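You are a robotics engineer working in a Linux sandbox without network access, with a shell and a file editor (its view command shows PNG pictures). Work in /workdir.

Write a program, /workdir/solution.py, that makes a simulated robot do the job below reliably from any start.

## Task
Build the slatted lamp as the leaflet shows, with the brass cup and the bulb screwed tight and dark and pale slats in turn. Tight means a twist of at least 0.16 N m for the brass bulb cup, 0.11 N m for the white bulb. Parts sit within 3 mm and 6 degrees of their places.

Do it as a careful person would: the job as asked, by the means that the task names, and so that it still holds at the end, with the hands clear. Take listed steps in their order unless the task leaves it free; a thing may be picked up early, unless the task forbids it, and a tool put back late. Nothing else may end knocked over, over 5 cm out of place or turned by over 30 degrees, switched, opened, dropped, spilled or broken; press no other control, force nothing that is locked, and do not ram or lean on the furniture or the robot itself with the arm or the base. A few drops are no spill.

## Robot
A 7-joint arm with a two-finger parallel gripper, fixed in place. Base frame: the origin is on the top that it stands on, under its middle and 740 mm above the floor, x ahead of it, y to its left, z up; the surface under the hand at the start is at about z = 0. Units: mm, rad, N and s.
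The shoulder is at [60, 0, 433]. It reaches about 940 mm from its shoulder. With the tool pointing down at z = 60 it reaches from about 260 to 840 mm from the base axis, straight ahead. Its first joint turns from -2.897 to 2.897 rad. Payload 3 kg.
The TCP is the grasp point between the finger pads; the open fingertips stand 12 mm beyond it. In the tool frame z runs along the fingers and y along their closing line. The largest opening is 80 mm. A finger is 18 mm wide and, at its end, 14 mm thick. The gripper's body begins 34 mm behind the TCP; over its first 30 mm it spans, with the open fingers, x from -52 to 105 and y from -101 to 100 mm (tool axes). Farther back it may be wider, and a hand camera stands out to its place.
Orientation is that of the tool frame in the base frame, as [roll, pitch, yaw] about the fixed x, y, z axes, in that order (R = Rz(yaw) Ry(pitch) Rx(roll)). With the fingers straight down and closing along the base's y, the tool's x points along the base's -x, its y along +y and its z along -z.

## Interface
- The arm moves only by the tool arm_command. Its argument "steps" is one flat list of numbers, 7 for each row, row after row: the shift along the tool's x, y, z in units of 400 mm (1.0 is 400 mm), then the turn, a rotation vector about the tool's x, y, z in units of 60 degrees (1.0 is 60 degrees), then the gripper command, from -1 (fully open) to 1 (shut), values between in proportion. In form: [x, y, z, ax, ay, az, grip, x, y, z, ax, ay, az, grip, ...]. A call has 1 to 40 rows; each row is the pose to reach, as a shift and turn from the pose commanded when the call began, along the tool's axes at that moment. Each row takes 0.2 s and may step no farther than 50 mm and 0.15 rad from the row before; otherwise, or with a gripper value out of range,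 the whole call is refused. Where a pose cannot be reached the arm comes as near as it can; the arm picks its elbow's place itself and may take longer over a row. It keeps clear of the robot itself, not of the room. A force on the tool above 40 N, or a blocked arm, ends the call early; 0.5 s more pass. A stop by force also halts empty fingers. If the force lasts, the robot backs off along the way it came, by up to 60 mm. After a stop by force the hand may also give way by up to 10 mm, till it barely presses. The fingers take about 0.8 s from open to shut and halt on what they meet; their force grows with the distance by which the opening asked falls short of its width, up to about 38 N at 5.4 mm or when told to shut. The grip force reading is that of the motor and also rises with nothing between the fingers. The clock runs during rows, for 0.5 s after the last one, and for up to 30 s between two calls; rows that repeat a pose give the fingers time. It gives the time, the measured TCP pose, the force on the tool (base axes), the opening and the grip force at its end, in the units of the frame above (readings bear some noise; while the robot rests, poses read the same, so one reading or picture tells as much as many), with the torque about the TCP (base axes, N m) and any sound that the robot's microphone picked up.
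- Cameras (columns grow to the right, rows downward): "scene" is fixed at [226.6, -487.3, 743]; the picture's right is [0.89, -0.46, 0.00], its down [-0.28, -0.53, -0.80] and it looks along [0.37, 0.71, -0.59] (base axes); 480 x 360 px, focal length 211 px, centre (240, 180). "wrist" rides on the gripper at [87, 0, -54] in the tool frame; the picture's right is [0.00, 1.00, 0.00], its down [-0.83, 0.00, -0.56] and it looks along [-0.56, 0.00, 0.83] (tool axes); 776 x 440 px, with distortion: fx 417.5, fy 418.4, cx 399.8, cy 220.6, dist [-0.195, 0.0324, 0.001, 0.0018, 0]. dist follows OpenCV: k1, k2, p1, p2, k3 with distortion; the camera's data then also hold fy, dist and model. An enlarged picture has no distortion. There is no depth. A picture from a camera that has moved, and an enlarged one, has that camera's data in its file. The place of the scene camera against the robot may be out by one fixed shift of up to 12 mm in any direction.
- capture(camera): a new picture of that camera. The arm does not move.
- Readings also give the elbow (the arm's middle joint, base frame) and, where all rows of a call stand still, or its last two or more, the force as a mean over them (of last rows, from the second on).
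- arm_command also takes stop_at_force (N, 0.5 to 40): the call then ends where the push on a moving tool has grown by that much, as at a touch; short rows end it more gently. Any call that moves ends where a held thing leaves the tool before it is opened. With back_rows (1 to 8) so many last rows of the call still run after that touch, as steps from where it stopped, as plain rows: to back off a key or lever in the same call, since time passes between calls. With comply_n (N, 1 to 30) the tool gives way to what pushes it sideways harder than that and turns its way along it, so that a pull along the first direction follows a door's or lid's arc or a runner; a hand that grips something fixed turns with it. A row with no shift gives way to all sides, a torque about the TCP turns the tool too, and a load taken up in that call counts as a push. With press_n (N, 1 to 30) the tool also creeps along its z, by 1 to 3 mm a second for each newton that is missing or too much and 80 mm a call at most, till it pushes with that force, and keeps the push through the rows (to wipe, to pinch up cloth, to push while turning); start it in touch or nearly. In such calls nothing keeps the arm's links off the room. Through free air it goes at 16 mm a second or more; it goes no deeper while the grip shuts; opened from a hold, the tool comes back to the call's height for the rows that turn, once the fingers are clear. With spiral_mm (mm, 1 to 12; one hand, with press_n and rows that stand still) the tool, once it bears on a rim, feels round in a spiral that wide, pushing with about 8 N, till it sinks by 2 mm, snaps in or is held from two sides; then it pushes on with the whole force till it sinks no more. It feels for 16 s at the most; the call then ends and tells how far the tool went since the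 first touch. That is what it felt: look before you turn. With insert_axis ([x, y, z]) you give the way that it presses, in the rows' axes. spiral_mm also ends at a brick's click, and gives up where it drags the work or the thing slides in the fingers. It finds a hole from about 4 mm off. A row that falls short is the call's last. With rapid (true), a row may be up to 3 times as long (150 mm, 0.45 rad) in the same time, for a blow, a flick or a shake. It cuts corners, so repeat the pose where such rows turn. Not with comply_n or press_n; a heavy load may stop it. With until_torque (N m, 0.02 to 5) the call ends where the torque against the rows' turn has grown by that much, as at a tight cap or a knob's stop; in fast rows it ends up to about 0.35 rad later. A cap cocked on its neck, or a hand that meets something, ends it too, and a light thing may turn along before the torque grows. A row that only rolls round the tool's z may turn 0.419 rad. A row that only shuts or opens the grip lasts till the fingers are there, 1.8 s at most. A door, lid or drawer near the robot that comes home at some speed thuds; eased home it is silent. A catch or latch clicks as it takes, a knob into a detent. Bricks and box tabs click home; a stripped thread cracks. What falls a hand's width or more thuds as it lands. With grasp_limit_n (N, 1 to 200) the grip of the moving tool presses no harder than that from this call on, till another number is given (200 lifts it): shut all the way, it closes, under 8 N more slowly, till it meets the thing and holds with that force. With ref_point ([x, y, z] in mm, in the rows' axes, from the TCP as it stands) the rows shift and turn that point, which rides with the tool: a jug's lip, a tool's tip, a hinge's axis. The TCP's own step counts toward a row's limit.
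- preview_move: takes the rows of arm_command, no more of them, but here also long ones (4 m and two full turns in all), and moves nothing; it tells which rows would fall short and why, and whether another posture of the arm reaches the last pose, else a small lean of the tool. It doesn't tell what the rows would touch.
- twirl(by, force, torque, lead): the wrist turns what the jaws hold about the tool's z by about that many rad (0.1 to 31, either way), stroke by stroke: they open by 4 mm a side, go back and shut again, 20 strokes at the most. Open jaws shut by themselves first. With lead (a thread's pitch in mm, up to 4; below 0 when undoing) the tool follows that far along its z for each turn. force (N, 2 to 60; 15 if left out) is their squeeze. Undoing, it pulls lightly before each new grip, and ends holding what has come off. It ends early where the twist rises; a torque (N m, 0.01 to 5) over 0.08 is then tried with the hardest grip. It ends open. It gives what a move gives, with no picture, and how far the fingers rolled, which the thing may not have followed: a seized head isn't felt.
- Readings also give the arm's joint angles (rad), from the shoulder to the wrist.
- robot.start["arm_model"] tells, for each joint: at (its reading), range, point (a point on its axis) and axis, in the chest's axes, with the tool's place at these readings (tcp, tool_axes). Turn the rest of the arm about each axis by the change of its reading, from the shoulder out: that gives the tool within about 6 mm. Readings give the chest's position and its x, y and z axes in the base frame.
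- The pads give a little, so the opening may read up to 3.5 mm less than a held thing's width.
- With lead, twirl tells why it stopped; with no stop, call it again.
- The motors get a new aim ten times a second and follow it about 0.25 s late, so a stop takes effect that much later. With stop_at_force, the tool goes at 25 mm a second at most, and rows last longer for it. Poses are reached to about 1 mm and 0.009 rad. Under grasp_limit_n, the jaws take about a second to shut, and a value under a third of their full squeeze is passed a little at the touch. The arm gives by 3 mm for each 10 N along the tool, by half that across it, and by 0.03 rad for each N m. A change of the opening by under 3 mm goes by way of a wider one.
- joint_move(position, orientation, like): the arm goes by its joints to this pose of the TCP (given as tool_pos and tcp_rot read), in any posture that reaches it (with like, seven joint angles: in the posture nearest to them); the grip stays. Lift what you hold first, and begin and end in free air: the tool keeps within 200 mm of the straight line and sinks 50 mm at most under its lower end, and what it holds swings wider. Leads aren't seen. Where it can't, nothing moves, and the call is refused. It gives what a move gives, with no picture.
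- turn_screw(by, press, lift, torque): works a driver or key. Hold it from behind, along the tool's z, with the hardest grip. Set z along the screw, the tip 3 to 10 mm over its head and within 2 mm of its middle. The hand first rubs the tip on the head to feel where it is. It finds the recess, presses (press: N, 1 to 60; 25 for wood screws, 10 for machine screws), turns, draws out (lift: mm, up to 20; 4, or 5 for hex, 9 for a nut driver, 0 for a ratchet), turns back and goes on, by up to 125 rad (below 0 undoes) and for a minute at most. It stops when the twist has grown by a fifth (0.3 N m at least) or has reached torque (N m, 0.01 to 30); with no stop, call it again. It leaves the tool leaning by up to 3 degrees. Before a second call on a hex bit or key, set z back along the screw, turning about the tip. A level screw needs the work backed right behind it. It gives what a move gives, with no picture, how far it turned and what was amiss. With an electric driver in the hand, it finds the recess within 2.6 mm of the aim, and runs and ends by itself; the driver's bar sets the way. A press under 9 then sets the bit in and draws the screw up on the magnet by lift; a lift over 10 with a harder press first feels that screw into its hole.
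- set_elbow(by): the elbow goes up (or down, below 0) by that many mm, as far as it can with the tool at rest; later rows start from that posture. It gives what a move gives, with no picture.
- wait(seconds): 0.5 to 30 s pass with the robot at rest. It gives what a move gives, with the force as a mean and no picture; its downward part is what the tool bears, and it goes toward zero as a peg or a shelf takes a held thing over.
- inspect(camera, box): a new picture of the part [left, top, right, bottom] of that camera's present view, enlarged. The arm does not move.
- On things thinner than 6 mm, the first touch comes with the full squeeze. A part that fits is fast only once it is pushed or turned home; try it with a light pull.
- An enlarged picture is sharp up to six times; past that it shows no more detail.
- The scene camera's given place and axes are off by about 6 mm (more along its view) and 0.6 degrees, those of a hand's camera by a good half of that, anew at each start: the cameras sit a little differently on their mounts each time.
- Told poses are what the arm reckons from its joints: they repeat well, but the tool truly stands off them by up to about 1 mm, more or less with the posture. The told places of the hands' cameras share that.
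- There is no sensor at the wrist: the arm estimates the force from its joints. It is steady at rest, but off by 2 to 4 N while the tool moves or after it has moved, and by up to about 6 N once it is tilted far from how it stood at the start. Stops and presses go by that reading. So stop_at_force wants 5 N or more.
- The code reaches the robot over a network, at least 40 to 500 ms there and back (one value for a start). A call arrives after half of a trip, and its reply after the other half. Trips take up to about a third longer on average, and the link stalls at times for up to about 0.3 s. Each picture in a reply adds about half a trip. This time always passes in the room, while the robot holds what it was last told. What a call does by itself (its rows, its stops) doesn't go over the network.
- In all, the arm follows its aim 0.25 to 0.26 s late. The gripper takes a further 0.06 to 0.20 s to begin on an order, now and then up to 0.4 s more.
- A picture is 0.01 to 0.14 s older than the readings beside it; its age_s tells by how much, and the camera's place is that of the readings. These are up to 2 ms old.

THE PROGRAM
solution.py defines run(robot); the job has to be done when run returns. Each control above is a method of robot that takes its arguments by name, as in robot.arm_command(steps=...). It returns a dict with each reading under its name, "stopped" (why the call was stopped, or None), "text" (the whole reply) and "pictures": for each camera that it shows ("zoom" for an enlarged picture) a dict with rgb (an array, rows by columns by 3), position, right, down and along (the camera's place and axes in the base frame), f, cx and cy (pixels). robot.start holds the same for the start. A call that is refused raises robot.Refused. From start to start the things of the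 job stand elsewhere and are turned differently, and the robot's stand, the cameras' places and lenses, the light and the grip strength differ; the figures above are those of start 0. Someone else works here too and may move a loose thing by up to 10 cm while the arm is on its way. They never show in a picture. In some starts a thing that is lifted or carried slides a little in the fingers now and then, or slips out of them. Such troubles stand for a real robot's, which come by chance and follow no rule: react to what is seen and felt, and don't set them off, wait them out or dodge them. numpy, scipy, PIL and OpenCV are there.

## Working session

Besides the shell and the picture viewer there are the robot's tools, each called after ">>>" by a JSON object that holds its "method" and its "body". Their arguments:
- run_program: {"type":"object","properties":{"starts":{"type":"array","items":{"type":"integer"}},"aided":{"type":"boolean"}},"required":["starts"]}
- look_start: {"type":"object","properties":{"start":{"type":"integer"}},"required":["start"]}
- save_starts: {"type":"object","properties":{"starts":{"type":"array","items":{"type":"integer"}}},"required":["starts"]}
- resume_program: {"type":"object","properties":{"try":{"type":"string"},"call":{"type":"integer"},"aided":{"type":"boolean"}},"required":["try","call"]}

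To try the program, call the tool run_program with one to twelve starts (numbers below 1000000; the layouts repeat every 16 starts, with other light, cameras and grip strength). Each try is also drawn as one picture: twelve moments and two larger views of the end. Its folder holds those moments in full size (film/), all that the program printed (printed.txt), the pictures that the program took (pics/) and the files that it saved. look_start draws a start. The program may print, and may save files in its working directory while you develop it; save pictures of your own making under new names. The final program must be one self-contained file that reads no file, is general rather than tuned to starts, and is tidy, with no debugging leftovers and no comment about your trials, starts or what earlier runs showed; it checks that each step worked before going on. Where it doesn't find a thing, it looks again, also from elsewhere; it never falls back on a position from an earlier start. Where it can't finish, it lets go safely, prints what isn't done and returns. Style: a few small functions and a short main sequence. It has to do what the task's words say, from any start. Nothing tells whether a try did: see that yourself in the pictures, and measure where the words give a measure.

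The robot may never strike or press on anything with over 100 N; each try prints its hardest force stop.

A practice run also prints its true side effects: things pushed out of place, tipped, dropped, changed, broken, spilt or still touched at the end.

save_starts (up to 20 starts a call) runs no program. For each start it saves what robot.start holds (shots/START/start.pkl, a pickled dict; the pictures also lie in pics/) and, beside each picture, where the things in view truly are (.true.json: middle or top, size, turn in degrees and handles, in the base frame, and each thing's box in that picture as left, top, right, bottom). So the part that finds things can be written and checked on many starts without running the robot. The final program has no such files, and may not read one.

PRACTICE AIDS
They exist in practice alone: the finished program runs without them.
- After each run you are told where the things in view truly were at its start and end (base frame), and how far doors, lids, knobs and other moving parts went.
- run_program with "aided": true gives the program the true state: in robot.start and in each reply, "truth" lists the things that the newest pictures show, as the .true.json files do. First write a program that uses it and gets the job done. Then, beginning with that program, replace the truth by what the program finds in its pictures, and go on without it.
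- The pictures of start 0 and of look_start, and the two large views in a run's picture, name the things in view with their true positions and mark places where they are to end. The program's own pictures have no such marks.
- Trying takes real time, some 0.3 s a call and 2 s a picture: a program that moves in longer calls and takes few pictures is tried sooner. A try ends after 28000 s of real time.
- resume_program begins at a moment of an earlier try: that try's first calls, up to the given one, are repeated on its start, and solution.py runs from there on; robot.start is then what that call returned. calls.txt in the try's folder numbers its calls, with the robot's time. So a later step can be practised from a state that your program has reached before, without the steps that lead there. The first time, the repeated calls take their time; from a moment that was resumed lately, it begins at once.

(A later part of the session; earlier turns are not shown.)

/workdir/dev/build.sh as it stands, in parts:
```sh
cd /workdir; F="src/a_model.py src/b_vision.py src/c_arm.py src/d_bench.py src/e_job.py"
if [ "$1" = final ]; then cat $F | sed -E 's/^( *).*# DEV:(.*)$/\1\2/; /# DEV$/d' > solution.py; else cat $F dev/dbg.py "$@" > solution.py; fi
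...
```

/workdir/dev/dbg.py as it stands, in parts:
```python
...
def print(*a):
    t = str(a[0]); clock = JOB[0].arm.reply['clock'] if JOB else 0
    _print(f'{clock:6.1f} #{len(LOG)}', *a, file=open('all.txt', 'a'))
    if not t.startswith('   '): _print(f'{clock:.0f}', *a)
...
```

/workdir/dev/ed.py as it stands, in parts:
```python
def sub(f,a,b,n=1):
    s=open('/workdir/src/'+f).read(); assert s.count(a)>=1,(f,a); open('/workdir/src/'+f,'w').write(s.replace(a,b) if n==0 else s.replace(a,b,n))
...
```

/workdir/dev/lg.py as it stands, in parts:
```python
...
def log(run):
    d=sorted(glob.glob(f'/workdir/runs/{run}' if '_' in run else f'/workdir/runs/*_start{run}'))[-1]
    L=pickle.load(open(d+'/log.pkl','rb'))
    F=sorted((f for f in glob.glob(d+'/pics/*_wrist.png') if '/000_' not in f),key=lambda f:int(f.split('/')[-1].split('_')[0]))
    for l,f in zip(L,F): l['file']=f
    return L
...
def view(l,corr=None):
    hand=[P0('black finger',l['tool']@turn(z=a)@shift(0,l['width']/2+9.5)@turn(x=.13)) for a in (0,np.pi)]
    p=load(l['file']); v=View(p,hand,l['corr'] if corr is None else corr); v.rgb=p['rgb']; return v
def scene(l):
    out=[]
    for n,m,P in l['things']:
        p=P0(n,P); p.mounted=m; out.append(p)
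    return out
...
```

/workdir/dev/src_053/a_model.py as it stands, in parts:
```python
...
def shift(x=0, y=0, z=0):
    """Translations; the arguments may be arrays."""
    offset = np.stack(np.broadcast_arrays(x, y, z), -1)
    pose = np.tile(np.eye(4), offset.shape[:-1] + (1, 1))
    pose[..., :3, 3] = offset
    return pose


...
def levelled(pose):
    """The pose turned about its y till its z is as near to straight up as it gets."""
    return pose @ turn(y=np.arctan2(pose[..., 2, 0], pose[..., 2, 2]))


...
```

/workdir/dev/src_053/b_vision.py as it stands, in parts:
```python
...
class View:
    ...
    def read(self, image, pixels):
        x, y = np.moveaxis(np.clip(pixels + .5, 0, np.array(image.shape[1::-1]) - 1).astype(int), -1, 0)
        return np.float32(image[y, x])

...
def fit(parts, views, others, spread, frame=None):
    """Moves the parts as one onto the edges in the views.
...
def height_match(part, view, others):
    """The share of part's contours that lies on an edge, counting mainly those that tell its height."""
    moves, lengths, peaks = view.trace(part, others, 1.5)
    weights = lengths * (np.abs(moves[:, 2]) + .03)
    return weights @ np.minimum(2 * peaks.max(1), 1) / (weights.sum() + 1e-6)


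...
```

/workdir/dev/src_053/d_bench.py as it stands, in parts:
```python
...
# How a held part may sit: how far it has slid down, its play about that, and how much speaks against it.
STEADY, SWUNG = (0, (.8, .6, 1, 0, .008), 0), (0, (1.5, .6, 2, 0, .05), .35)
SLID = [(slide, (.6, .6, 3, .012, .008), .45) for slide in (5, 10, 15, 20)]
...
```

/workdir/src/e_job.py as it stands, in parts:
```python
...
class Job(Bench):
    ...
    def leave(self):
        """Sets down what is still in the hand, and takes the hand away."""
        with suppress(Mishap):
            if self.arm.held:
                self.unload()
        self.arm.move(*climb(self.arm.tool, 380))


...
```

View /tmp/a.png

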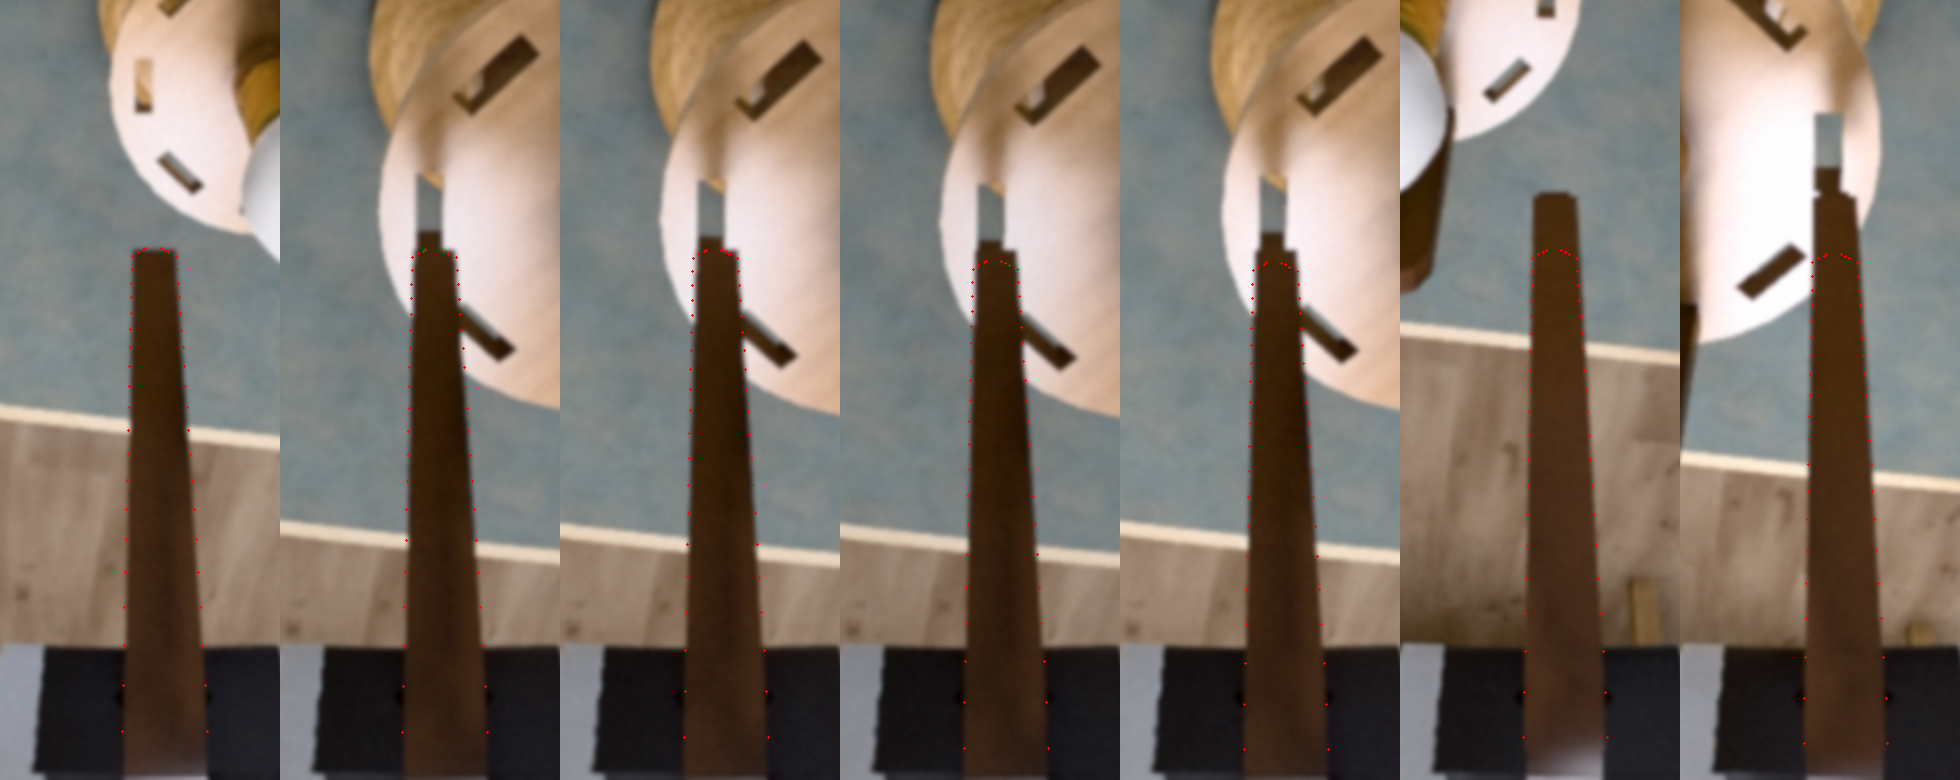

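```bash
cd /workdir; for d in runs/04[0-9]_* runs/050_*; do [ -f $d/printed.txt ] && grep -H "left the fingers\|Not in place" $d/printed.txt | cut -c1-150; done | sed 's/runs.//; s/.printed.txt//' | head -70
```

```text
042_start244:115 the walnut cone has left the fingers
042_start244:504 the white bulb has left the fingers
042_start244:692 the walnut slat has left the fingers
042_start244:1221 Not in place: walnut slat, maple slat, maple slat, maple slat, maple slat
042_start245:148 the maple ball has left the fingers
042_start245:227 the red disc has left the fingers
042_start245:358 the cherry spool has left the fingers
042_start245:409 the cherry spool has left the fingers
042_start245:854 Not in place: birch hub, brass cup, white bulb, walnut slat, walnut slat, walnut slat, walnut slat, maple slat, mapl
042_start246:146 the maple ball has left the fingers
042_start246:326 the brass cup has left the fingers
042_start246:736 the walnut slat has left the fingers
042_start246:943 Not in place: walnut slat, walnut slat, walnut slat, walnut slat, maple slat, maple slat, maple slat, maple slat
042_start247:203 the maple ball has left the fingers
042_start247:427 the brass cup has left the fingers
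042_start247:916 the walnut slat has left the fingers
042_start247:973 the walnut slat has left the fingers
042_start248:162 the maple ball has left the fingers
042_start248:677 the white bulb has left the fingers
042_start248:976 the walnut slat has left the fingers
042_start248:1233 Not in place: walnut slat, maple slat, maple slat, maple slat, maple slat
042_start249:133 the walnut cone has left the fingers
042_start249:235 the maple ball has left the fingers
042_start249:314 the red disc has left the fingers
042_start249:424 the red disc has left the fingers
042_start249:478 the red disc has left the fingers
042_start249:1004 the walnut slat has left the fingers
042_start249:1092 the walnut slat has left the fingers
042_start249:1517 the walnut slat has left the fingers
042_start249:1637 the walnut slat has left the fingers
042_start249:1887 the maple slat has left the fingers
042_start250:231 the cherry spool has left the fingers
042_start250:327 the birch hub has left the fingers
042_start250:841 the maple slat has left the fingers
042_start250:1095 the maple slat has left the fingers
042_start251:235 the cherry spool has left the fingers
042_start251:340 the birch hub has left the fingers
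042_start251:858 the maple slat has left the fingers
042_start251:968 the maple slat has left the fingers
042_start251:1373 Not in place: maple slat
042_start252:165 the maple ball has left the fingers
042_start252:344 the brass cup has left the fingers
042_start252:688 the walnut slat has left the fingers
042_start252:858 the maple slat has left the fingers
042_start252:1559 Not in place: maple slat
042_start253:222 the cherry spool has left the fingers
042_start253:330 the birch hub has left the fingers
042_start253:752 the walnut slat has left the fingers
042_start253:978 Not in place: walnut slat, walnut slat, maple slat, maple slat, maple slat, maple slat
042_start254:124 the walnut cone has left the fingers
042_start254:277 the cherry spool has left the fingers
042_start254:676 the walnut slat has left the fingers
042_start254:1003 Not in place: walnut slat, walnut slat, walnut slat, walnut slat, maple slat, maple slat, maple slat, maple slat
042_start255:121 the walnut cone has left the fingers
042_start255:541 the white bulb has left the fingers
042_start255:765 Not in place: white bulb, walnut slat, walnut slat, walnut slat, walnut slat, maple slat, maple slat, maple slat, ma
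043_start256:the walnut cone has left the fingers
043_start256:Not in place: walnut cone, maple ball, red disc, cherry spool, birch hub, brass cup, white bulb, walnut slat, walnut sla
043_start258:the birch hub has left the fingers
045_start261:166 the maple ball has left the fingers
045_start264:666 the walnut slat has left the fingers
045_start266:159 the maple ball has left the fingers
045_start268:833 the walnut slat has left the fingers
045_start268:892 the walnut slat has left the fingers
045_start271:613 Not in place: red disc, cherry spool, birch hub, brass cup, white bulb, walnut slat, walnut slat, walnut slat, walnu
046_start271:433 Not in place: red disc, cherry spool, birch hub, brass cup, white bulb, walnut slat, walnut slat, walnut slat, walnu
047_start245:647 the walnut slat has left the fingers
047_start245:675 Not in place: birch hub, brass cup, white bulb, walnut slat, walnut slat, walnut slat, walnut slat, maple slat, mapl
048_start208:457 Not in place: birch hub, brass cup, white bulb, walnut slat, walnut slat, walnut slat, walnut slat, maple slat, mapl
049_start264:878 Not in place: maple slat, maple slat, maple slat, maple slat
```

```bash
cd /workdir; cat dev/par.sh; nproc; cat > /tmp/r.py <<'E'
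exec(open('/workdir/dev/lg.py').read())
import multiprocessing as mp
def one(d):
    out=[]
    try: L=log(d.split('/')[-1])
    except Exception as e: return out
    for n,l in enumerate(L):
        if l['held'] is None or 'sight' not in l['by'] or 'file' not in l: continue
        sc=scene(l); part=sc[l['held']]; others=[p for p in sc if p.pose is not None and p is not part]
        v=view(l); first='aim' not in l['by']
        def tr(w):
            slide,spread,doubt=w
            part.pose=shift(z=-slide)@l['tool']@l['hold']
            m=fit([part],[v],others,(*spread,.05*part.round),levelled(l['tool']))[0]
            return (min(height_match(part,v,others),m+.1)-doubt,doubt,slide,(part.pose-l['tool']@l['hold'])[:3,3]@levelled(l['tool'])[:3,:3])
        s=tr(STEADY)
        if s[0]>.66: continue
        base=[s]+([tr(w) for w in SLID] if first else [])
        a=max(base+[tr(SWUNG)],key=lambda t:t[0]); b=max(base+[tr((0,(1.5,.6,2,.015,.05),.35))],key=lambda t:t[0])
        if norm(a[3]-b[3])>.7 or (a[0]<.3)!=(b[0]<.3): out.append((d[-12:],n,part.name,first,round(a[0],2),a[1:],round(b[0],2),b[1:]))
        else: out.append(None)
    return out
with mp.Pool(2) as p:
    R=sum(p.map(one,sorted(glob.glob('/workdir/runs/050_*')+glob.glob('/workdir/runs/045_*')),1),[])
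print(len(R))
for r in R:
    if r: print(*r)
E
time OMP_NUM_THREADS=1 timeout 500 python3 /tmp/r.py
```

```text
export OMP_NUM_THREADS=1 OPENBLAS_NUM_THREADS=1; f=$1; shift; (python3 $f 0 "$@" > /tmp/a.txt 2>&1 & python3 $f 1 "$@" > /tmp/b.txt 2>&1; wait); cat /tmp/a.txt /tmp/b.txt
2
27
045_start269 69 maple slat False 0.59 (0.35, 0, array([4.26, 0.4 , 0.67])) 0.56 (0.35, 0, array([0.44, 0.96, 0.52]))
050_start275 79 maple slat False 0.64 (0.35, 0, array([-4.08, -0.19,  0.83])) 0.63 (0, 0, array([-0.02, -0.18,  0.1 ]))
real	0m46.390s
user	1m27.574s
sys	0m0.659s
```

```bash
cd /workdir; python3 - <<'E'
exec(open('dev/ed.py').read())
sub('d_bench.py',"(0, (1.5, .6, 2, 0, .05), .35)","(0, (1.5, .6, 2, .015, .05), .35)")
sub('e_job.py',"with suppress(Mishap):","with suppress(Mishap, self.robot.Refused):")
E
bash dev/build.sh final; diff solution.py dev/solution_053.py
```

```text
1578 solution.py
804c804
< STEADY, SWUNG = (0, (.8, .6, 1, 0, .008), 0), (0, (1.5, .6, 2, .015, .05), .35)
---
> STEADY, SWUNG = (0, (.8, .6, 1, 0, .008), 0), (0, (1.5, .6, 2, 0, .05), .35)
1563c1563
<         with suppress(Mishap, self.robot.Refused):
---
>         with suppress(Mishap):
```

>>> {"method": "run_program", "body": {"starts": [313,314,315,316,317,318,319,320,321,322,323,324]}}

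```text
start 313: the program ran to its end; ended at 905 s after 417 calls; force stops 0; side effects: none; picture: runs/055_start313/film.png
truly, at the start (base frame, mm): weighted lamp foot middle [492.0, 471.0, 94.0], turned 176.0 degrees; walnut cone middle [388.0, 65.0, 14.0], turned -121.0 degrees; maple ball middle [119.0, 287.0, 20.0], turned -67.0 degrees; red disc middle [497.0, 124.0, 8.0], turned 175.0 degrees; cherry spool middle [158.0, 66.0, 16.0], turned 3.0 degrees; slotted hub middle [-7.0, 283.0, 12.0], turned 108.0 degrees; walnut slat middle [540.0, 305.0, 62.0], turned 0.0 degrees; maple slat middle [660.0, 305.0, 62.0], turned 0.0 degrees; walnut slat middle [600.0, 375.0, 62.0], turned 0.0 degrees; maple slat middle [600.0, 305.0, 62.0], turned 0.0 degrees; walnut slat middle [720.0, 305.0, 62.0], turned 0.0 degrees; maple slat middle [540.0, 375.0, 62.0], turned 0.0 degrees; walnut slat middle [660.0, 375.0, 62.0], turned 0.0 degrees; maple slat middle [720.0, 375.0, 62.0], turned 0.0 degrees; brass bulb cup middle [346.0, 191.0, 24.0], turned 23.0 degrees; white bulb middle [376.0, 318.0, 40.0], turned 29.0 degrees
truly, at the end (base frame, mm): weighted lamp foot middle [492.0, 470.0, 94.0], turned 179.0 degrees; walnut cone middle [492.0, 470.0, 47.0], turned -84.0 degrees; slotted hub middle [492.0, 470.0, 161.0], turned 48.0 degrees; walnut slat middle [459.0, 435.0, 207.0], turned 138.0 degrees; maple slat middle [490.0, 518.0, 207.0], turned 3.0 degrees; walnut slat middle [524.0, 506.0, 207.0], turned 138.0 degrees; maple slat middle [444.0, 468.0, 207.0], turned 93.0 degrees; walnut slat middle [457.0, 503.0, 207.0], turned 48.0 degrees; maple slat middle [540.0, 472.0, 207.0], turned 92.0 degrees; walnut slat middle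 [528.0, 438.0, 207.0], turned 48.0 degrees; maple slat middle [495.0, 422.0, 207.0], turned 2.0 degrees; brass bulb cup middle [492.0, 470.0, 196.0], turned 17.0 degrees; white bulb middle [492.0, 470.0, 237.0], turned 37.0 degrees
the maple slat has turned in the fingers
The lamp is built.

start 314: the program ran to its end; ended at 847 s after 375 calls; force stops 0; side effects: none; picture: runs/055_start314/film.png
truly, at the start (base frame, mm): weighted lamp foot middle [45.0, 369.0, 94.0], turned 129.0 degrees; walnut cone middle [117.0, 696.0, 14.0], turned 125.0 degrees; maple ball middle [324.0, 422.0, 20.0], turned -148.0 degrees; red disc middle [223.0, 405.0, 8.0], turned 174.0 degrees; cherry spool middle [187.0, 475.0, 16.0], turned 50.0 degrees; slotted hub middle [156.0, 818.0, 12.0], turned -172.0 degrees; walnut slat middle [205.0, 260.0, 62.0], turned -90.0 degrees; maple slat middle [205.0, 140.0, 62.0], turned -90.0 degrees; walnut slat middle [275.0, 200.0, 62.0], turned -90.0 degrees; maple slat middle [205.0, 200.0, 62.0], turned -90.0 degrees; walnut slat middle [205.0, 80.0, 62.0], turned -90.0 degrees; maple slat middle [275.0, 260.0, 62.0], turned -90.0 degrees; walnut slat middle [275.0, 140.0, 62.0], turned -90.0 degrees; maple slat middle [275.0, 80.0, 62.0], turned -90.0 degrees; brass bulb cup middle [400.0, 412.0, 24.0], turned -99.0 degrees; white bulb middle [69.0, 550.0, 40.0], turned -116.0 degrees
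truly, at the end (base frame, mm): weighted lamp foot middle [46.0, 368.0, 94.0], turned 128.0 degrees; walnut cone middle [45.0, 368.0, 47.0], turned 131.0 degrees; maple ball middle [46.0, 368.0, 81.0], turned -119.0 degrees; slotted hub middle [46.0, 369.0, 161.0], turned -76.0 degrees; walnut slat middle [92.0, 380.0, 207.0], turned -76.0 degrees; maple slat middle [5.0, 394.0, 207.0], turned -121.0 degrees; walnut slat middle [-1.0, 358.0, 207.0], turned -76.0 degrees; maple slat middle [21.0, 328.0, 207.0], turned -31.0 degrees; walnut slat middle [57.0, 322.0, 207.0], turned -166.0 degrees; maple slat middle [70.0, 410.0, 207.0], turned -31.0 degrees; walnut slat middle [34.0, 415.0, 207.0], turned 13.0 degrees; maple slat middle [87.0, 344.0, 207.0], turned -121.0 degrees; brass bulb cup middle [45.0, 368.0, 196.0], turned -85.0 degrees; white bulb middle [45.0, 368.0, 237.0], turned -107.0 degrees
The lamp is built.

start 315: the program ran to its end; ended at 920 s after 407 calls; force stops 0; side effects: none; picture: runs/055_start315/film.png
truly, at the start (base frame, mm): weighted lamp foot middle [499.0, 216.0, 94.0], turned -125.0 degrees; walnut cone middle [681.0, 64.0, 14.0], turned 20.0 degrees; maple ball middle [577.0, 398.0, 20.0], turned 4.0 degrees; red disc middle [355.0, 105.0, 8.0], turned -133.0 degrees; cherry spool middle [560.0, 37.0, 16.0], turned -17.0 degrees; slotted hub middle [739.0, 254.0, 12.0], turned -131.0 degrees; walnut slat middle [435.0, -67.0, 62.0], turned -135.0 degrees; maple slat middle [350.0, -152.0, 62.0], turned -135.0 degrees; walnut slat middle [442.0, -159.0, 62.0], turned -135.0 degrees; maple slat middle [392.0, -110.0, 62.0], turned -135.0 degrees; walnut slat middle [308.0, -194.0, 62.0], turned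 -135.0 degrees; maple slat middle [484.0, -117.0, 62.0], turned -135.0 degrees; walnut slat middle [400.0, -201.0, 62.0], turned -135.0 degrees; maple slat middle [357.0, -244.0, 62.0], turned -135.0 degrees; brass bulb cup middle [838.0, 198.0, 24.0], turned -112.0 degrees; white bulb middle [668.0, -64.0, 40.0], turned 165.0 degrees
truly, at the end (base frame, mm): weighted lamp foot middle [500.0, 214.0, 94.0], turned -136.0 degrees; walnut cone middle [499.0, 214.0, 47.0], turned 24.0 degrees; maple ball middle [499.0, 214.0, 81.0], turned -12.0 degrees; slotted hub middle [499.0, 214.0, 161.0], turned -132.0 degrees; walnut slat middle [502.0, 167.0, 207.0], turned -177.0 degrees; maple slat middle [464.0, 247.0, 207.0], turned -132.0 degrees; walnut slat middle [547.0, 217.0, 207.0], turned -87.0 degrees; maple slat middle [531.0, 250.0, 207.0], turned -42.0 degrees; walnut slat middle [497.0, 262.0, 207.0], turned -177.0 degrees; maple slat middle [535.0, 183.0, 207.0], turned -132.0 degrees; walnut slat middle [451.0, 212.0, 207.0], turned -86.0 degrees; maple slat middle [467.0, 179.0, 207.0], turned -42.0 degrees; brass bulb cup middle [500.0, 214.0, 196.0], turned -128.0 degrees; white bulb middle [500.0, 214.0, 237.0], turned -162.0 degrees
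the cherry spool is not where it was
the birch hub has left the fingers
The lamp is built.

start 316: the program ran to its end; ended at 1232 s after 614 calls; force stops 0; side effects: none; picture: runs/055_start316/film.png
truly, at the start (base frame, mm): weighted lamp foot middle [571.0, 189.0, 94.0], turned 0.0 degrees; walnut cone middle [367.0, 141.0, 14.0], turned -125.0 degrees; maple ball middle [439.0, 255.0, 20.0], turned -156.0 degrees; red disc middle [526.0, 334.0, 8.0], turned -1.0 degrees; cherry spool middle [301.0, 338.0, 16.0], turned 97.0 degrees; slotted hub middle [234.0, 84.0, 12.0], turned -64.0 degrees; walnut slat middle [690.0, 255.0, 62.0], turned 0.0 degrees; maple slat middle [810.0, 255.0, 62.0], turned 0.0 degrees; walnut slat middle [750.0, 325.0, 62.0], turned 0.0 degrees; maple slat middle [750.0, 255.0, 62.0], turned 0.0 degrees; walnut slat middle [870.0, 255.0, 62.0], turned 0.0 degrees; maple slat middle [690.0, 325.0, 62.0], turned 0.0 degrees; walnut slat middle [810.0, 325.0, 62.0], turned 0.0 degrees; maple slat middle [870.0, 325.0, 62.0], turned 0.0 degrees; brass bulb cup middle [632.0, 65.0, 24.0], turned 83.0 degrees; white bulb middle [426.0, 359.0, 40.0], turned -109.0 degrees
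truly, at the end (base frame, mm): weighted lamp foot middle [474.0, -24.0, 94.0], turned -2.0 degrees; walnut cone middle [474.0, -24.0, 47.0], turned -148.0 degrees; maple ball middle [474.0, -23.0, 81.0], turned 162.0 degrees; red disc middle [474.0, -24.0, 109.0], turned -37.0 degrees; slotted hub middle [474.0, -24.0, 161.0], turned -91.0 degrees; walnut slat middle [473.0, -71.0, 207.0], turned -1.0 degrees; maple slat middle [441.0, 11.0, 207.0], turned 44.0 degrees; walnut slat middle [522.0, -25.0, 207.0], turned 89.0 degrees; maple slat middle [508.0, 10.0, 207.0], turned -46.0 degrees; walnut slat middle [426.0, -23.0, 207.0], turned -91.0 degrees; maple slat middle [440.0, -57.0, 207.0], turned -47.0 degrees; walnut slat middle [475.0, 24.0, 207.0], turned -1.0 degrees; maple slat middle [507.0, -58.0, 207.0], turned -137.0 degrees; brass bulb cup middle [474.0, -24.0, 196.0], turned 64.0 degrees; white bulb middle [474.0, -24.0, 237.0], turned -153.0 degrees
the walnut slat has left the fingers
the maple slat is not where it was
the walnut slat is not where it was
the walnut slat has left the fingers
the walnut slat has left the fingers
the walnut slat has left the fingers
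the walnut slat has left the fingers
the walnut slat has left the fingers
The lamp is built.

start 317: the program ran to its end; ended at 1175 s after 543 calls; force stops 0; side effects: none; picture: runs/055_start317/film.png
truly, at the start (base frame, mm): weighted lamp foot middle [369.0, -313.0, 94.0], turned -86.0 degrees; walnut cone middle [564.0, -261.0, 14.0], turned 94.0 degrees; maple ball middle [680.0, -264.0, 20.0], turned -144.0 degrees; red disc middle [375.0, -183.0, 8.0], turned 144.0 degrees; cherry spool middle [478.0, -34.0, 16.0], turned 26.0 degrees; slotted hub middle [622.0, -27.0, 12.0], turned -136.0 degrees; walnut slat middle [260.0, -255.0, 62.0], turned 180.0 degrees; maple slat middle [140.0, -255.0, 62.0], turned 180.0 degrees; walnut slat middle [200.0, -325.0, 62.0], turned 180.0 degrees; maple slat middle [200.0, -255.0, 62.0], turned 180.0 degrees; walnut slat middle [80.0, -255.0, 62.0], turned 180.0 degrees; maple slat middle [260.0, -325.0, 62.0], turned 180.0 degrees; walnut slat middle [140.0, -325.0, 62.0], turned 180.0 degrees; maple slat middle [80.0, -325.0, 62.0], turned 180.0 degrees; brass bulb cup middle [503.0, -127.0, 24.0], turned -174.0 degrees; white bulb middle [521.0, -426.0, 40.0], turned -13.0 degrees
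truly, at the end (base frame, mm): weighted lamp foot middle [369.0, -313.0, 94.0], turned -88.0 degrees; walnut cone middle [368.0, -313.0, 47.0], turned 75.0 degrees; maple ball middle [369.0, -313.0, 81.0], turned -163.0 degrees; red disc middle [369.0, -313.0, 109.0], turned 153.0 degrees; slotted hub middle [368.0, -313.0, 161.0], turned 179.0 degrees; walnut slat middle [402.0, -347.0, 207.0], turned -136.0 degrees; maple slat middle [416.0, -314.0, 207.0], turned -91.0 degrees; walnut slat middle [403.0, -280.0, 207.0], turned 134.0 degrees; maple slat middle [320.0, -311.0, 207.0], turned 88.0 degrees; walnut slat middle [334.0, -346.0, 207.0], turned -47.0 degrees; maple slat middle [370.0, -264.0, 207.0], turned 179.0 degrees; walnut slat middle [335.0, -278.0, 207.0], turned -136.0 degrees; maple slat middle [368.0, -360.0, 207.0], turned 179.0 degrees; brass bulb cup middle [369.0, -313.0, 196.0], turned 135.0 degrees; white bulb middle [369.0, -313.0, 237.0], turned -11.0 degrees
the red disc has left the fingers
the cherry spool has left the fingers
the walnut slat has left the fingers
the maple slat is not where it was
the arm was stopped on its way
The lamp is built.

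start 318: the program ran to its end; ended at 958 s after 400 calls; force stops 0; side effects: none; picture: runs/055_start318/film.png
truly, at the start (base frame, mm): weighted lamp foot middle [437.0, -128.0, 94.0], turned 89.0 degrees; walnut cone middle [379.0, -318.0, 14.0], turned 162.0 degrees; maple ball middle [696.0, -308.0, 20.0], turned 172.0 degrees; red disc middle [502.0, -373.0, 8.0], turned -13.0 degrees; cherry spool middle [626.0, -145.0, 16.0], turned 179.0 degrees; slotted hub middle [812.0, -155.0, 12.0], turned 106.0 degrees; walnut slat middle [310.0, -255.0, 62.0], turned 180.0 degrees; maple slat middle [190.0, -255.0, 62.0], turned 180.0 degrees; walnut slat middle [250.0, -325.0, 62.0], turned 180.0 degrees; maple slat middle [250.0, -255.0, 62.0], turned 180.0 degrees; walnut slat middle [130.0, -255.0, 62.0], turned 180.0 degrees; maple slat middle [310.0, -325.0, 62.0], turned 180.0 degrees; walnut slat middle [190.0, -325.0, 62.0], turned 180.0 degrees; maple slat middle [130.0, -325.0, 62.0], turned 180.0 degrees; brass bulb cup middle [246.0, -170.0, 24.0], turned -88.0 degrees; white bulb middle [346.0, -399.0, 40.0], turned 103.0 degrees
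truly, at the end (base frame, mm): weighted lamp foot middle [436.0, -128.0, 94.0], turned 86.0 degrees; walnut cone middle [436.0, -127.0, 47.0], turned 141.0 degrees; maple ball middle [436.0, -128.0, 81.0], turned 165.0 degrees; slotted hub middle [436.0, -128.0, 161.0], turned 102.0 degrees; walnut slat middle [483.0, -118.0, 207.0], turned -77.0 degrees; maple slat middle [462.0, -88.0, 207.0], turned 148.0 degrees; walnut slat middle [446.0, -175.0, 207.0], turned -168.0 degrees; maple slat middle [410.0, -168.0, 207.0], turned 147.0 degrees; walnut slat middle [389.0, -138.0, 207.0], turned -78.0 degrees; maple slat middle [476.0, -153.0, 207.0], turned -123.0 degrees; walnut slat middle [426.0, -81.0, 207.0], turned -168.0 degrees; maple slat middle [395.0, -102.0, 207.0], turned -123.0 degrees; brass bulb cup middle [436.0, -128.0, 196.0], turned -83.0 degrees; white bulb middle [436.0, -128.0, 237.0], turned 145.0 degrees
the maple ball is not where it was
The lamp is built.

start 319: the program ran to its end; ended at 804 s after 375 calls; force stops 0; side effects: none; picture: runs/055_start319/film.png
truly, at the start (base frame, mm): weighted lamp foot middle [420.0, -254.0, 94.0], turned 12.0 degrees; walnut cone middle [562.0, -291.0, 14.0], turned -106.0 degrees; maple ball middle [345.0, -61.0, 20.0], turned -20.0 degrees; red disc middle [826.0, -324.0, 8.0], turned 36.0 degrees; cherry spool middle [563.0, -394.0, 16.0], turned 54.0 degrees; slotted hub middle [848.0, -183.0, 12.0], turned 25.0 degrees; walnut slat middle [310.0, -255.0, 62.0], turned 180.0 degrees; maple slat middle [190.0, -255.0, 62.0], turned 180.0 degrees; walnut slat middle [250.0, -325.0, 62.0], turned 180.0 degrees; maple slat middle [250.0, -255.0, 62.0], turned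 180.0 degrees; walnut slat middle [130.0, -255.0, 62.0], turned 180.0 degrees; maple slat middle [310.0, -325.0, 62.0], turned 180.0 degrees; walnut slat middle [190.0, -325.0, 62.0], turned 180.0 degrees; maple slat middle [130.0, -325.0, 62.0], turned 180.0 degrees; brass bulb cup middle [663.0, -209.0, 24.0], turned 62.0 degrees; white bulb middle [613.0, -28.0, 40.0], turned 99.0 degrees
truly, at the end (base frame, mm): weighted lamp foot middle [417.0, -254.0, 94.0], turned 11.0 degrees; walnut cone middle [418.0, -253.0, 47.0], turned -112.0 degrees; maple ball middle [418.0, -253.0, 81.0], turned -40.0 degrees; red disc middle [418.0, -254.0, 109.0], turned -141.0 degrees; slotted hub middle [418.0, -254.0, 161.0], turned 73.0 degrees; walnut slat middle [432.0, -208.0, 207.0], turned 164.0 degrees; maple slat middle [460.0, -231.0, 207.0], turned 118.0 degrees; walnut slat middle [404.0, -300.0, 207.0], turned 163.0 degrees; maple slat middle [395.0, -211.0, 207.0], turned -152.0 degrees; walnut slat middle [372.0, -240.0, 207.0], turned -107.0 degrees; maple slat middle [376.0, -277.0, 207.0], turned 118.0 degrees; walnut slat middle [464.0, -267.0, 207.0], turned -107.0 degrees; maple slat middle [441.0, -296.0, 207.0], turned -152.0 degrees; brass bulb cup middle [417.0, -254.0, 196.0], turned 16.0 degrees; white bulb middle [417.0, -254.0, 237.0], turned 65.0 degrees
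the cherry spool is not where it was
The lamp is built.

start 320: the program ran to its end; ended at 901 s after 432 calls; force stops 0; side effects: none; picture: runs/055_start320/film.png
truly, at the start (base frame, mm): weighted lamp foot middle [337.0, 274.0, 94.0], turned 102.0 degrees; walnut cone middle [764.0, 421.0, 14.0], turned -52.0 degrees; maple ball middle [625.0, 89.0, 20.0], turned -80.0 degrees; red disc middle [543.0, 473.0, 8.0], turned -15.0 degrees; cherry spool middle [565.0, 263.0, 16.0], turned -47.0 degrees; slotted hub middle [664.0, 560.0, 12.0], turned 67.0 degrees; walnut slat middle [435.0, 145.0, 62.0], turned -135.0 degrees; maple slat middle [350.0, 60.0, 62.0], turned -135.0 degrees; walnut slat middle [442.0, 53.0, 62.0], turned -135.0 degrees; maple slat middle [392.0, 103.0, 62.0], turned -135.0 degrees; walnut slat middle [308.0, 18.0, 62.0], turned -135.0 degrees; maple slat middle [484.0, 96.0, 62.0], turned -135.0 degrees; walnut slat middle [400.0, 11.0, 62.0], turned -135.0 degrees; maple slat middle [357.0, -32.0, 62.0], turned -135.0 degrees; brass bulb cup middle [501.0, 47.0, 24.0], turned 69.0 degrees; white bulb middle [569.0, 380.0, 40.0], turned -139.0 degrees
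truly, at the end (base frame, mm): weighted lamp foot middle [336.0, 272.0, 94.0], turned 98.0 degrees; walnut cone middle [335.0, 272.0, 47.0], turned 176.0 degrees; maple ball middle [336.0, 272.0, 81.0], turned -146.0 degrees; slotted hub middle [336.0, 272.0, 161.0], turned -100.0 degrees; walnut slat middle [308.0, 311.0, 207.0], turned -144.0 degrees; maple slat middle [328.0, 225.0, 207.0], turned 171.0 degrees; walnut slat middle [363.0, 233.0, 207.0], turned -145.0 degrees; maple slat middle [383.0, 264.0, 207.0], turned -100.0 degrees; walnut slat middle [296.0, 243.0, 207.0], turned -54.0 degrees; maple slat middle [288.0, 280.0, 207.0], turned -99.0 degrees; walnut slat middle [375.0, 300.0, 207.0], turned -54.0 degrees; maple slat middle [343.0, 319.0, 207.0], turned -9.0 degrees; brass bulb cup middle [336.0, 272.0, 196.0], turned 83.0 degrees; white bulb middle [336.0, 272.0, 237.0], turned -127.0 degrees
the maple ball is not where it was
the maple ball has left the fingers
The lamp is built.

start 321: the program ran to its end; ended at 838 s after 389 calls; force stops 0; side effects: none; picture: runs/055_start321/film.png
truly, at the start (base frame, mm): weighted lamp foot middle [47.0, 460.0, 94.0], turned -130.0 degrees; walnut cone middle [351.0, 304.0, 14.0], turned 2.0 degrees; maple ball middle [350.0, 525.0, 20.0], turned 139.0 degrees; red disc middle [86.0, 612.0, 8.0], turned 41.0 degrees; cherry spool middle [199.0, 798.0, 16.0], turned -10.0 degrees; slotted hub middle [80.0, 790.0, 12.0], turned 64.0 degrees; walnut slat middle [205.0, 310.0, 62.0], turned -90.0 degrees; maple slat middle [205.0, 190.0, 62.0], turned -90.0 degrees; walnut slat middle [275.0, 250.0, 62.0], turned -90.0 degrees; maple slat middle [205.0, 250.0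, 62.0], turned -90.0 degrees; walnut slat middle [205.0, 130.0, 62.0], turned -90.0 degrees; maple slat middle [275.0, 310.0, 62.0], turned -90.0 degrees; walnut slat middle [275.0, 190.0, 62.0], turned -90.0 degrees; maple slat middle [275.0, 130.0, 62.0], turned -90.0 degrees; brass bulb cup middle [231.0, 514.0, 24.0], turned -48.0 degrees; white bulb middle [193.0, 444.0, 40.0], turned -16.0 degrees
truly, at the end (base frame, mm): weighted lamp foot middle [47.0, 460.0, 94.0], turned -133.0 degrees; slotted hub middle [47.0, 460.0, 161.0], turned 100.0 degrees; walnut slat middle [19.0, 421.0, 207.0], turned -35.0 degrees; maple slat middle [39.0, 508.0, 207.0], turned 10.0 degrees; walnut slat middle [75.0, 500.0, 207.0], turned -35.0 degrees; maple slat middle [94.0, 468.0, 207.0], turned -80.0 degrees; walnut slat middle [8.0, 489.0, 207.0], turned -125.0 degrees; maple slat middle [-1.0, 453.0, 207.0], turned -80.0 degrees; walnut slat middle [86.0, 433.0, 207.0], turned -125.0 degrees; maple slat middle [55.0, 413.0, 207.0], turned 9.0 degrees; brass bulb cup middle [47.0, 460.0, 196.0], turned -49.0 degrees; white bulb middle [47.0, 460.0, 237.0], turned 4.0 degrees
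the maple ball is not where it was
The lamp is built.

start 322: the program ran to its end; ended at 1034 s after 426 calls; force stops 0; side effects: none; picture: runs/055_start322/film.png
truly, at the start (base frame, mm): weighted lamp foot middle [419.0, -84.0, 94.0], turned -84.0 degrees; walnut cone middle [537.0, -430.0, 14.0], turned 160.0 degrees; maple ball middle [524.0, -221.0, 20.0], turned 152.0 degrees; red disc middle [559.0, -144.0, 8.0], turned -165.0 degrees; cherry spool middle [453.0, -387.0, 16.0], turned -148.0 degrees; slotted hub middle [729.0, -149.0, 12.0], turned -119.0 degrees; walnut slat middle [310.0, -255.0, 62.0], turned 180.0 degrees; maple slat middle [190.0, -255.0, 62.0], turned 180.0 degrees; walnut slat middle [250.0, -325.0, 62.0], turned 180.0 degrees; maple slat middle [250.0, -255.0, 62.0], turned 180.0 degrees; walnut slat middle [130.0, -255.0, 62.0], turned 180.0 degrees; maple slat middle [310.0, -325.0, 62.0], turned 180.0 degrees; walnut slat middle [190.0, -325.0, 62.0], turned 180.0 degrees; maple slat middle [130.0, -325.0, 62.0], turned 180.0 degrees; brass bulb cup middle [610.0, -252.0, 24.0], turned 7.0 degrees; white bulb middle [411.0, -247.0, 40.0], turned 132.0 degrees
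truly, at the end (base frame, mm): weighted lamp foot middle [418.0, -84.0, 94.0], turned -87.0 degrees; walnut cone middle [417.0, -84.0, 47.0], turned -158.0 degrees; maple ball middle [418.0, -84.0, 81.0], turned 126.0 degrees; red disc middle [418.0, -84.0, 109.0], turned -172.0 degrees; slotted hub middle [418.0, -84.0, 161.0], turned -93.0 degrees; walnut slat middle [382.0, -117.0, 207.0], turned 132.0 degrees; maple slat middle [370.0, -82.0, 207.0], turned 87.0 degrees; walnut slat middle [450.0, -120.0, 207.0], turned -138.0 degrees; maple slat middle [421.0, -36.0, 207.0], turned 177.0 degrees; walnut slat middle [453.0, -52.0, 207.0], turned -48.0 degrees; maple slat middle [416.0, -132.0, 207.0], turned 177.0 degrees; walnut slat middle [386.0, -48.0, 207.0], turned -137.0 degrees; maple slat middle [466.0, -86.0, 207.0], turned -92.0 degrees; brass bulb cup middle [418.0, -84.0, 196.0], turned -9.0 degrees; white bulb middle [418.0, -84.0, 237.0], turned 153.0 degrees
the maple ball has left the fingers
the birch hub has left the fingers
The lamp is built.

start 323: the program ran to its end; ended at 963 s after 380 calls; force stops 0; side effects: none; picture: runs/055_start323/film.png
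truly, at the start (base frame, mm): weighted lamp foot middle [335.0, 246.0, 94.0], turned 155.0 degrees; walnut cone middle [469.0, 113.0, 14.0], turned -154.0 degrees; maple ball middle [460.0, 408.0, 20.0], turned -33.0 degrees; red disc middle [250.0, 115.0, 8.0], turned 111.0 degrees; cherry spool middle [505.0, 307.0, 16.0], turned 26.0 degrees; slotted hub middle [676.0, 428.0, 12.0], turned 93.0 degrees; walnut slat middle [329.0, -32.0, 62.0], turned -135.0 degrees; maple slat middle [244.0, -117.0, 62.0], turned -135.0 degrees; walnut slat middle [336.0, -124.0, 62.0], turned -135.0 degrees; maple slat middle [286.0, -74.0, 62.0], turned -135.0 degrees; walnut slat middle [202.0, -159.0, 62.0], turned -135.0 degrees; maple slat middle [378.0, -81.0, 62.0], turned -135.0 degrees; walnut slat middle [293.0, -166.0, 62.0], turned -135.0 degrees; maple slat middle [251.0, -209.0, 62.0], turned -135.0 degrees; brass bulb cup middle [525.0, 209.0, 24.0], turned 70.0 degrees; white bulb middle [395.0, 1.0, 40.0], turned -103.0 degrees
truly, at the end (base frame, mm): weighted lamp foot middle [333.0, 245.0, 94.0], turned 148.0 degrees; walnut cone middle [333.0, 246.0, 47.0], turned -130.0 degrees; maple ball middle [333.0, 246.0, 81.0], turned -45.0 degrees; red disc middle [333.0, 245.0, 109.0], turned 168.0 degrees; slotted hub middle [333.0, 245.0, 161.0], turned 98.0 degrees; walnut slat middle [286.0, 239.0, 207.0], turned -82.0 degrees; maple slat middle [304.0, 207.0, 207.0], turned -37.0 degrees; walnut slat middle [380.0, 252.0, 207.0], turned -82.0 degrees; maple slat middle [295.0, 274.0, 207.0], turned -127.0 degrees; walnut slat middle [339.0, 198.0, 207.0], turned -172.0 degrees; maple slat middle [361.0, 284.0, 207.0], turned -37.0 degrees; walnut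 slat middle [326.0, 293.0, 207.0], turned 8.0 degrees; maple slat middle [371.0, 217.0, 207.0], turned -127.0 degrees; brass bulb cup middle [333.0, 245.0, 196.0], turned 63.0 degrees; white bulb middle [333.0, 245.0, 237.0], turned -70.0 degrees
The lamp is built.

start 324: the program ran to its end; ended at 815 s after 383 calls; force stops 0; side effects: none; picture: runs/055_start324/film.png
truly, at the start (base frame, mm): weighted lamp foot middle [442.0, 333.0, 94.0], turned -177.0 degrees; walnut cone middle [183.0, 283.0, 14.0], turned 176.0 degrees; maple ball middle [242.0, 144.0, 20.0], turned 85.0 degrees; red disc middle [347.0, 486.0, 8.0], turned -55.0 degrees; cherry spool middle [392.0, 142.0, 16.0], turned 112.0 degrees; slotted hub middle [80.0, 390.0, 12.0], turned -87.0 degrees; walnut slat middle [590.0, 355.0, 62.0], turned 0.0 degrees; maple slat middle [710.0, 355.0, 62.0], turned 0.0 degrees; walnut slat middle [650.0, 425.0, 62.0], turned 0.0 degrees; maple slat middle [650.0, 355.0, 62.0], turned 0.0 degrees; walnut slat middle [770.0, 355.0, 62.0], turned 0.0 degrees; maple slat middle [590.0, 425.0, 62.0], turned 0.0 degrees; walnut slat middle [710.0, 425.0, 62.0], turned 0.0 degrees; maple slat middle [770.0, 425.0, 62.0], turned 0.0 degrees; brass bulb cup middle [216.0, 433.0, 24.0], turned -153.0 degrees; white bulb middle [438.0, 524.0, 40.0], turned 30.0 degrees
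truly, at the end (base frame, mm): weighted lamp foot middle [442.0, 334.0, 94.0], turned 179.0 degrees; walnut cone middle [442.0, 334.0, 47.0], turned 150.0 degrees; slotted hub middle [442.0, 334.0, 161.0], turned -111.0 degrees; walnut slat middle [486.0, 354.0, 207.0], turned -66.0 degrees; maple slat middle [425.0, 289.0, 207.0], turned -22.0 degrees; walnut slat middle [423.0, 378.0, 207.0], turned 25.0 degrees; maple slat middle [397.0, 351.0, 207.0], turned 70.0 degrees; walnut slat middle [398.0, 314.0, 207.0], turned 114.0 degrees; maple slat middle [459.0, 378.0, 207.0], turned -21.0 degrees; walnut slat middle [462.0, 290.0, 207.0], turned 24.0 degrees; maple slat middle [487.0, 317.0, 207.0], turned 69.0 degrees; brass bulb cup middle [442.0, 334.0, 196.0], turned 153.0 degrees; white bulb middle [442.0, 334.0, 237.0], turned 17.0 degrees
the birch hub is not where it was
The lamp is built.
```

```bash
cd /workdir; cp solution.py dev/solution_055.py; cmp solution.py runs/055_start316/solution.py && echo same; grep -rl "truly" runs/055_start316 | head; ls runs/055_start316 runs/055_start316/film; ls runs/055_start316/pics | grep -c png; ls runs/055_start317/pics | grep -c png
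```

```text
same
runs/055_start316:
calls.txt
film
film.png
pics
printed.txt
solution.py

runs/055_start316/film:
00_0s.png
01_24s.png
02_89s.png
03_124s.png
04_185s.png
05_233s.png
06_329s.png
07_464s.png
08_713s.png
09_880s.png
10_1152s.png
11_1232s.png
124
121
```

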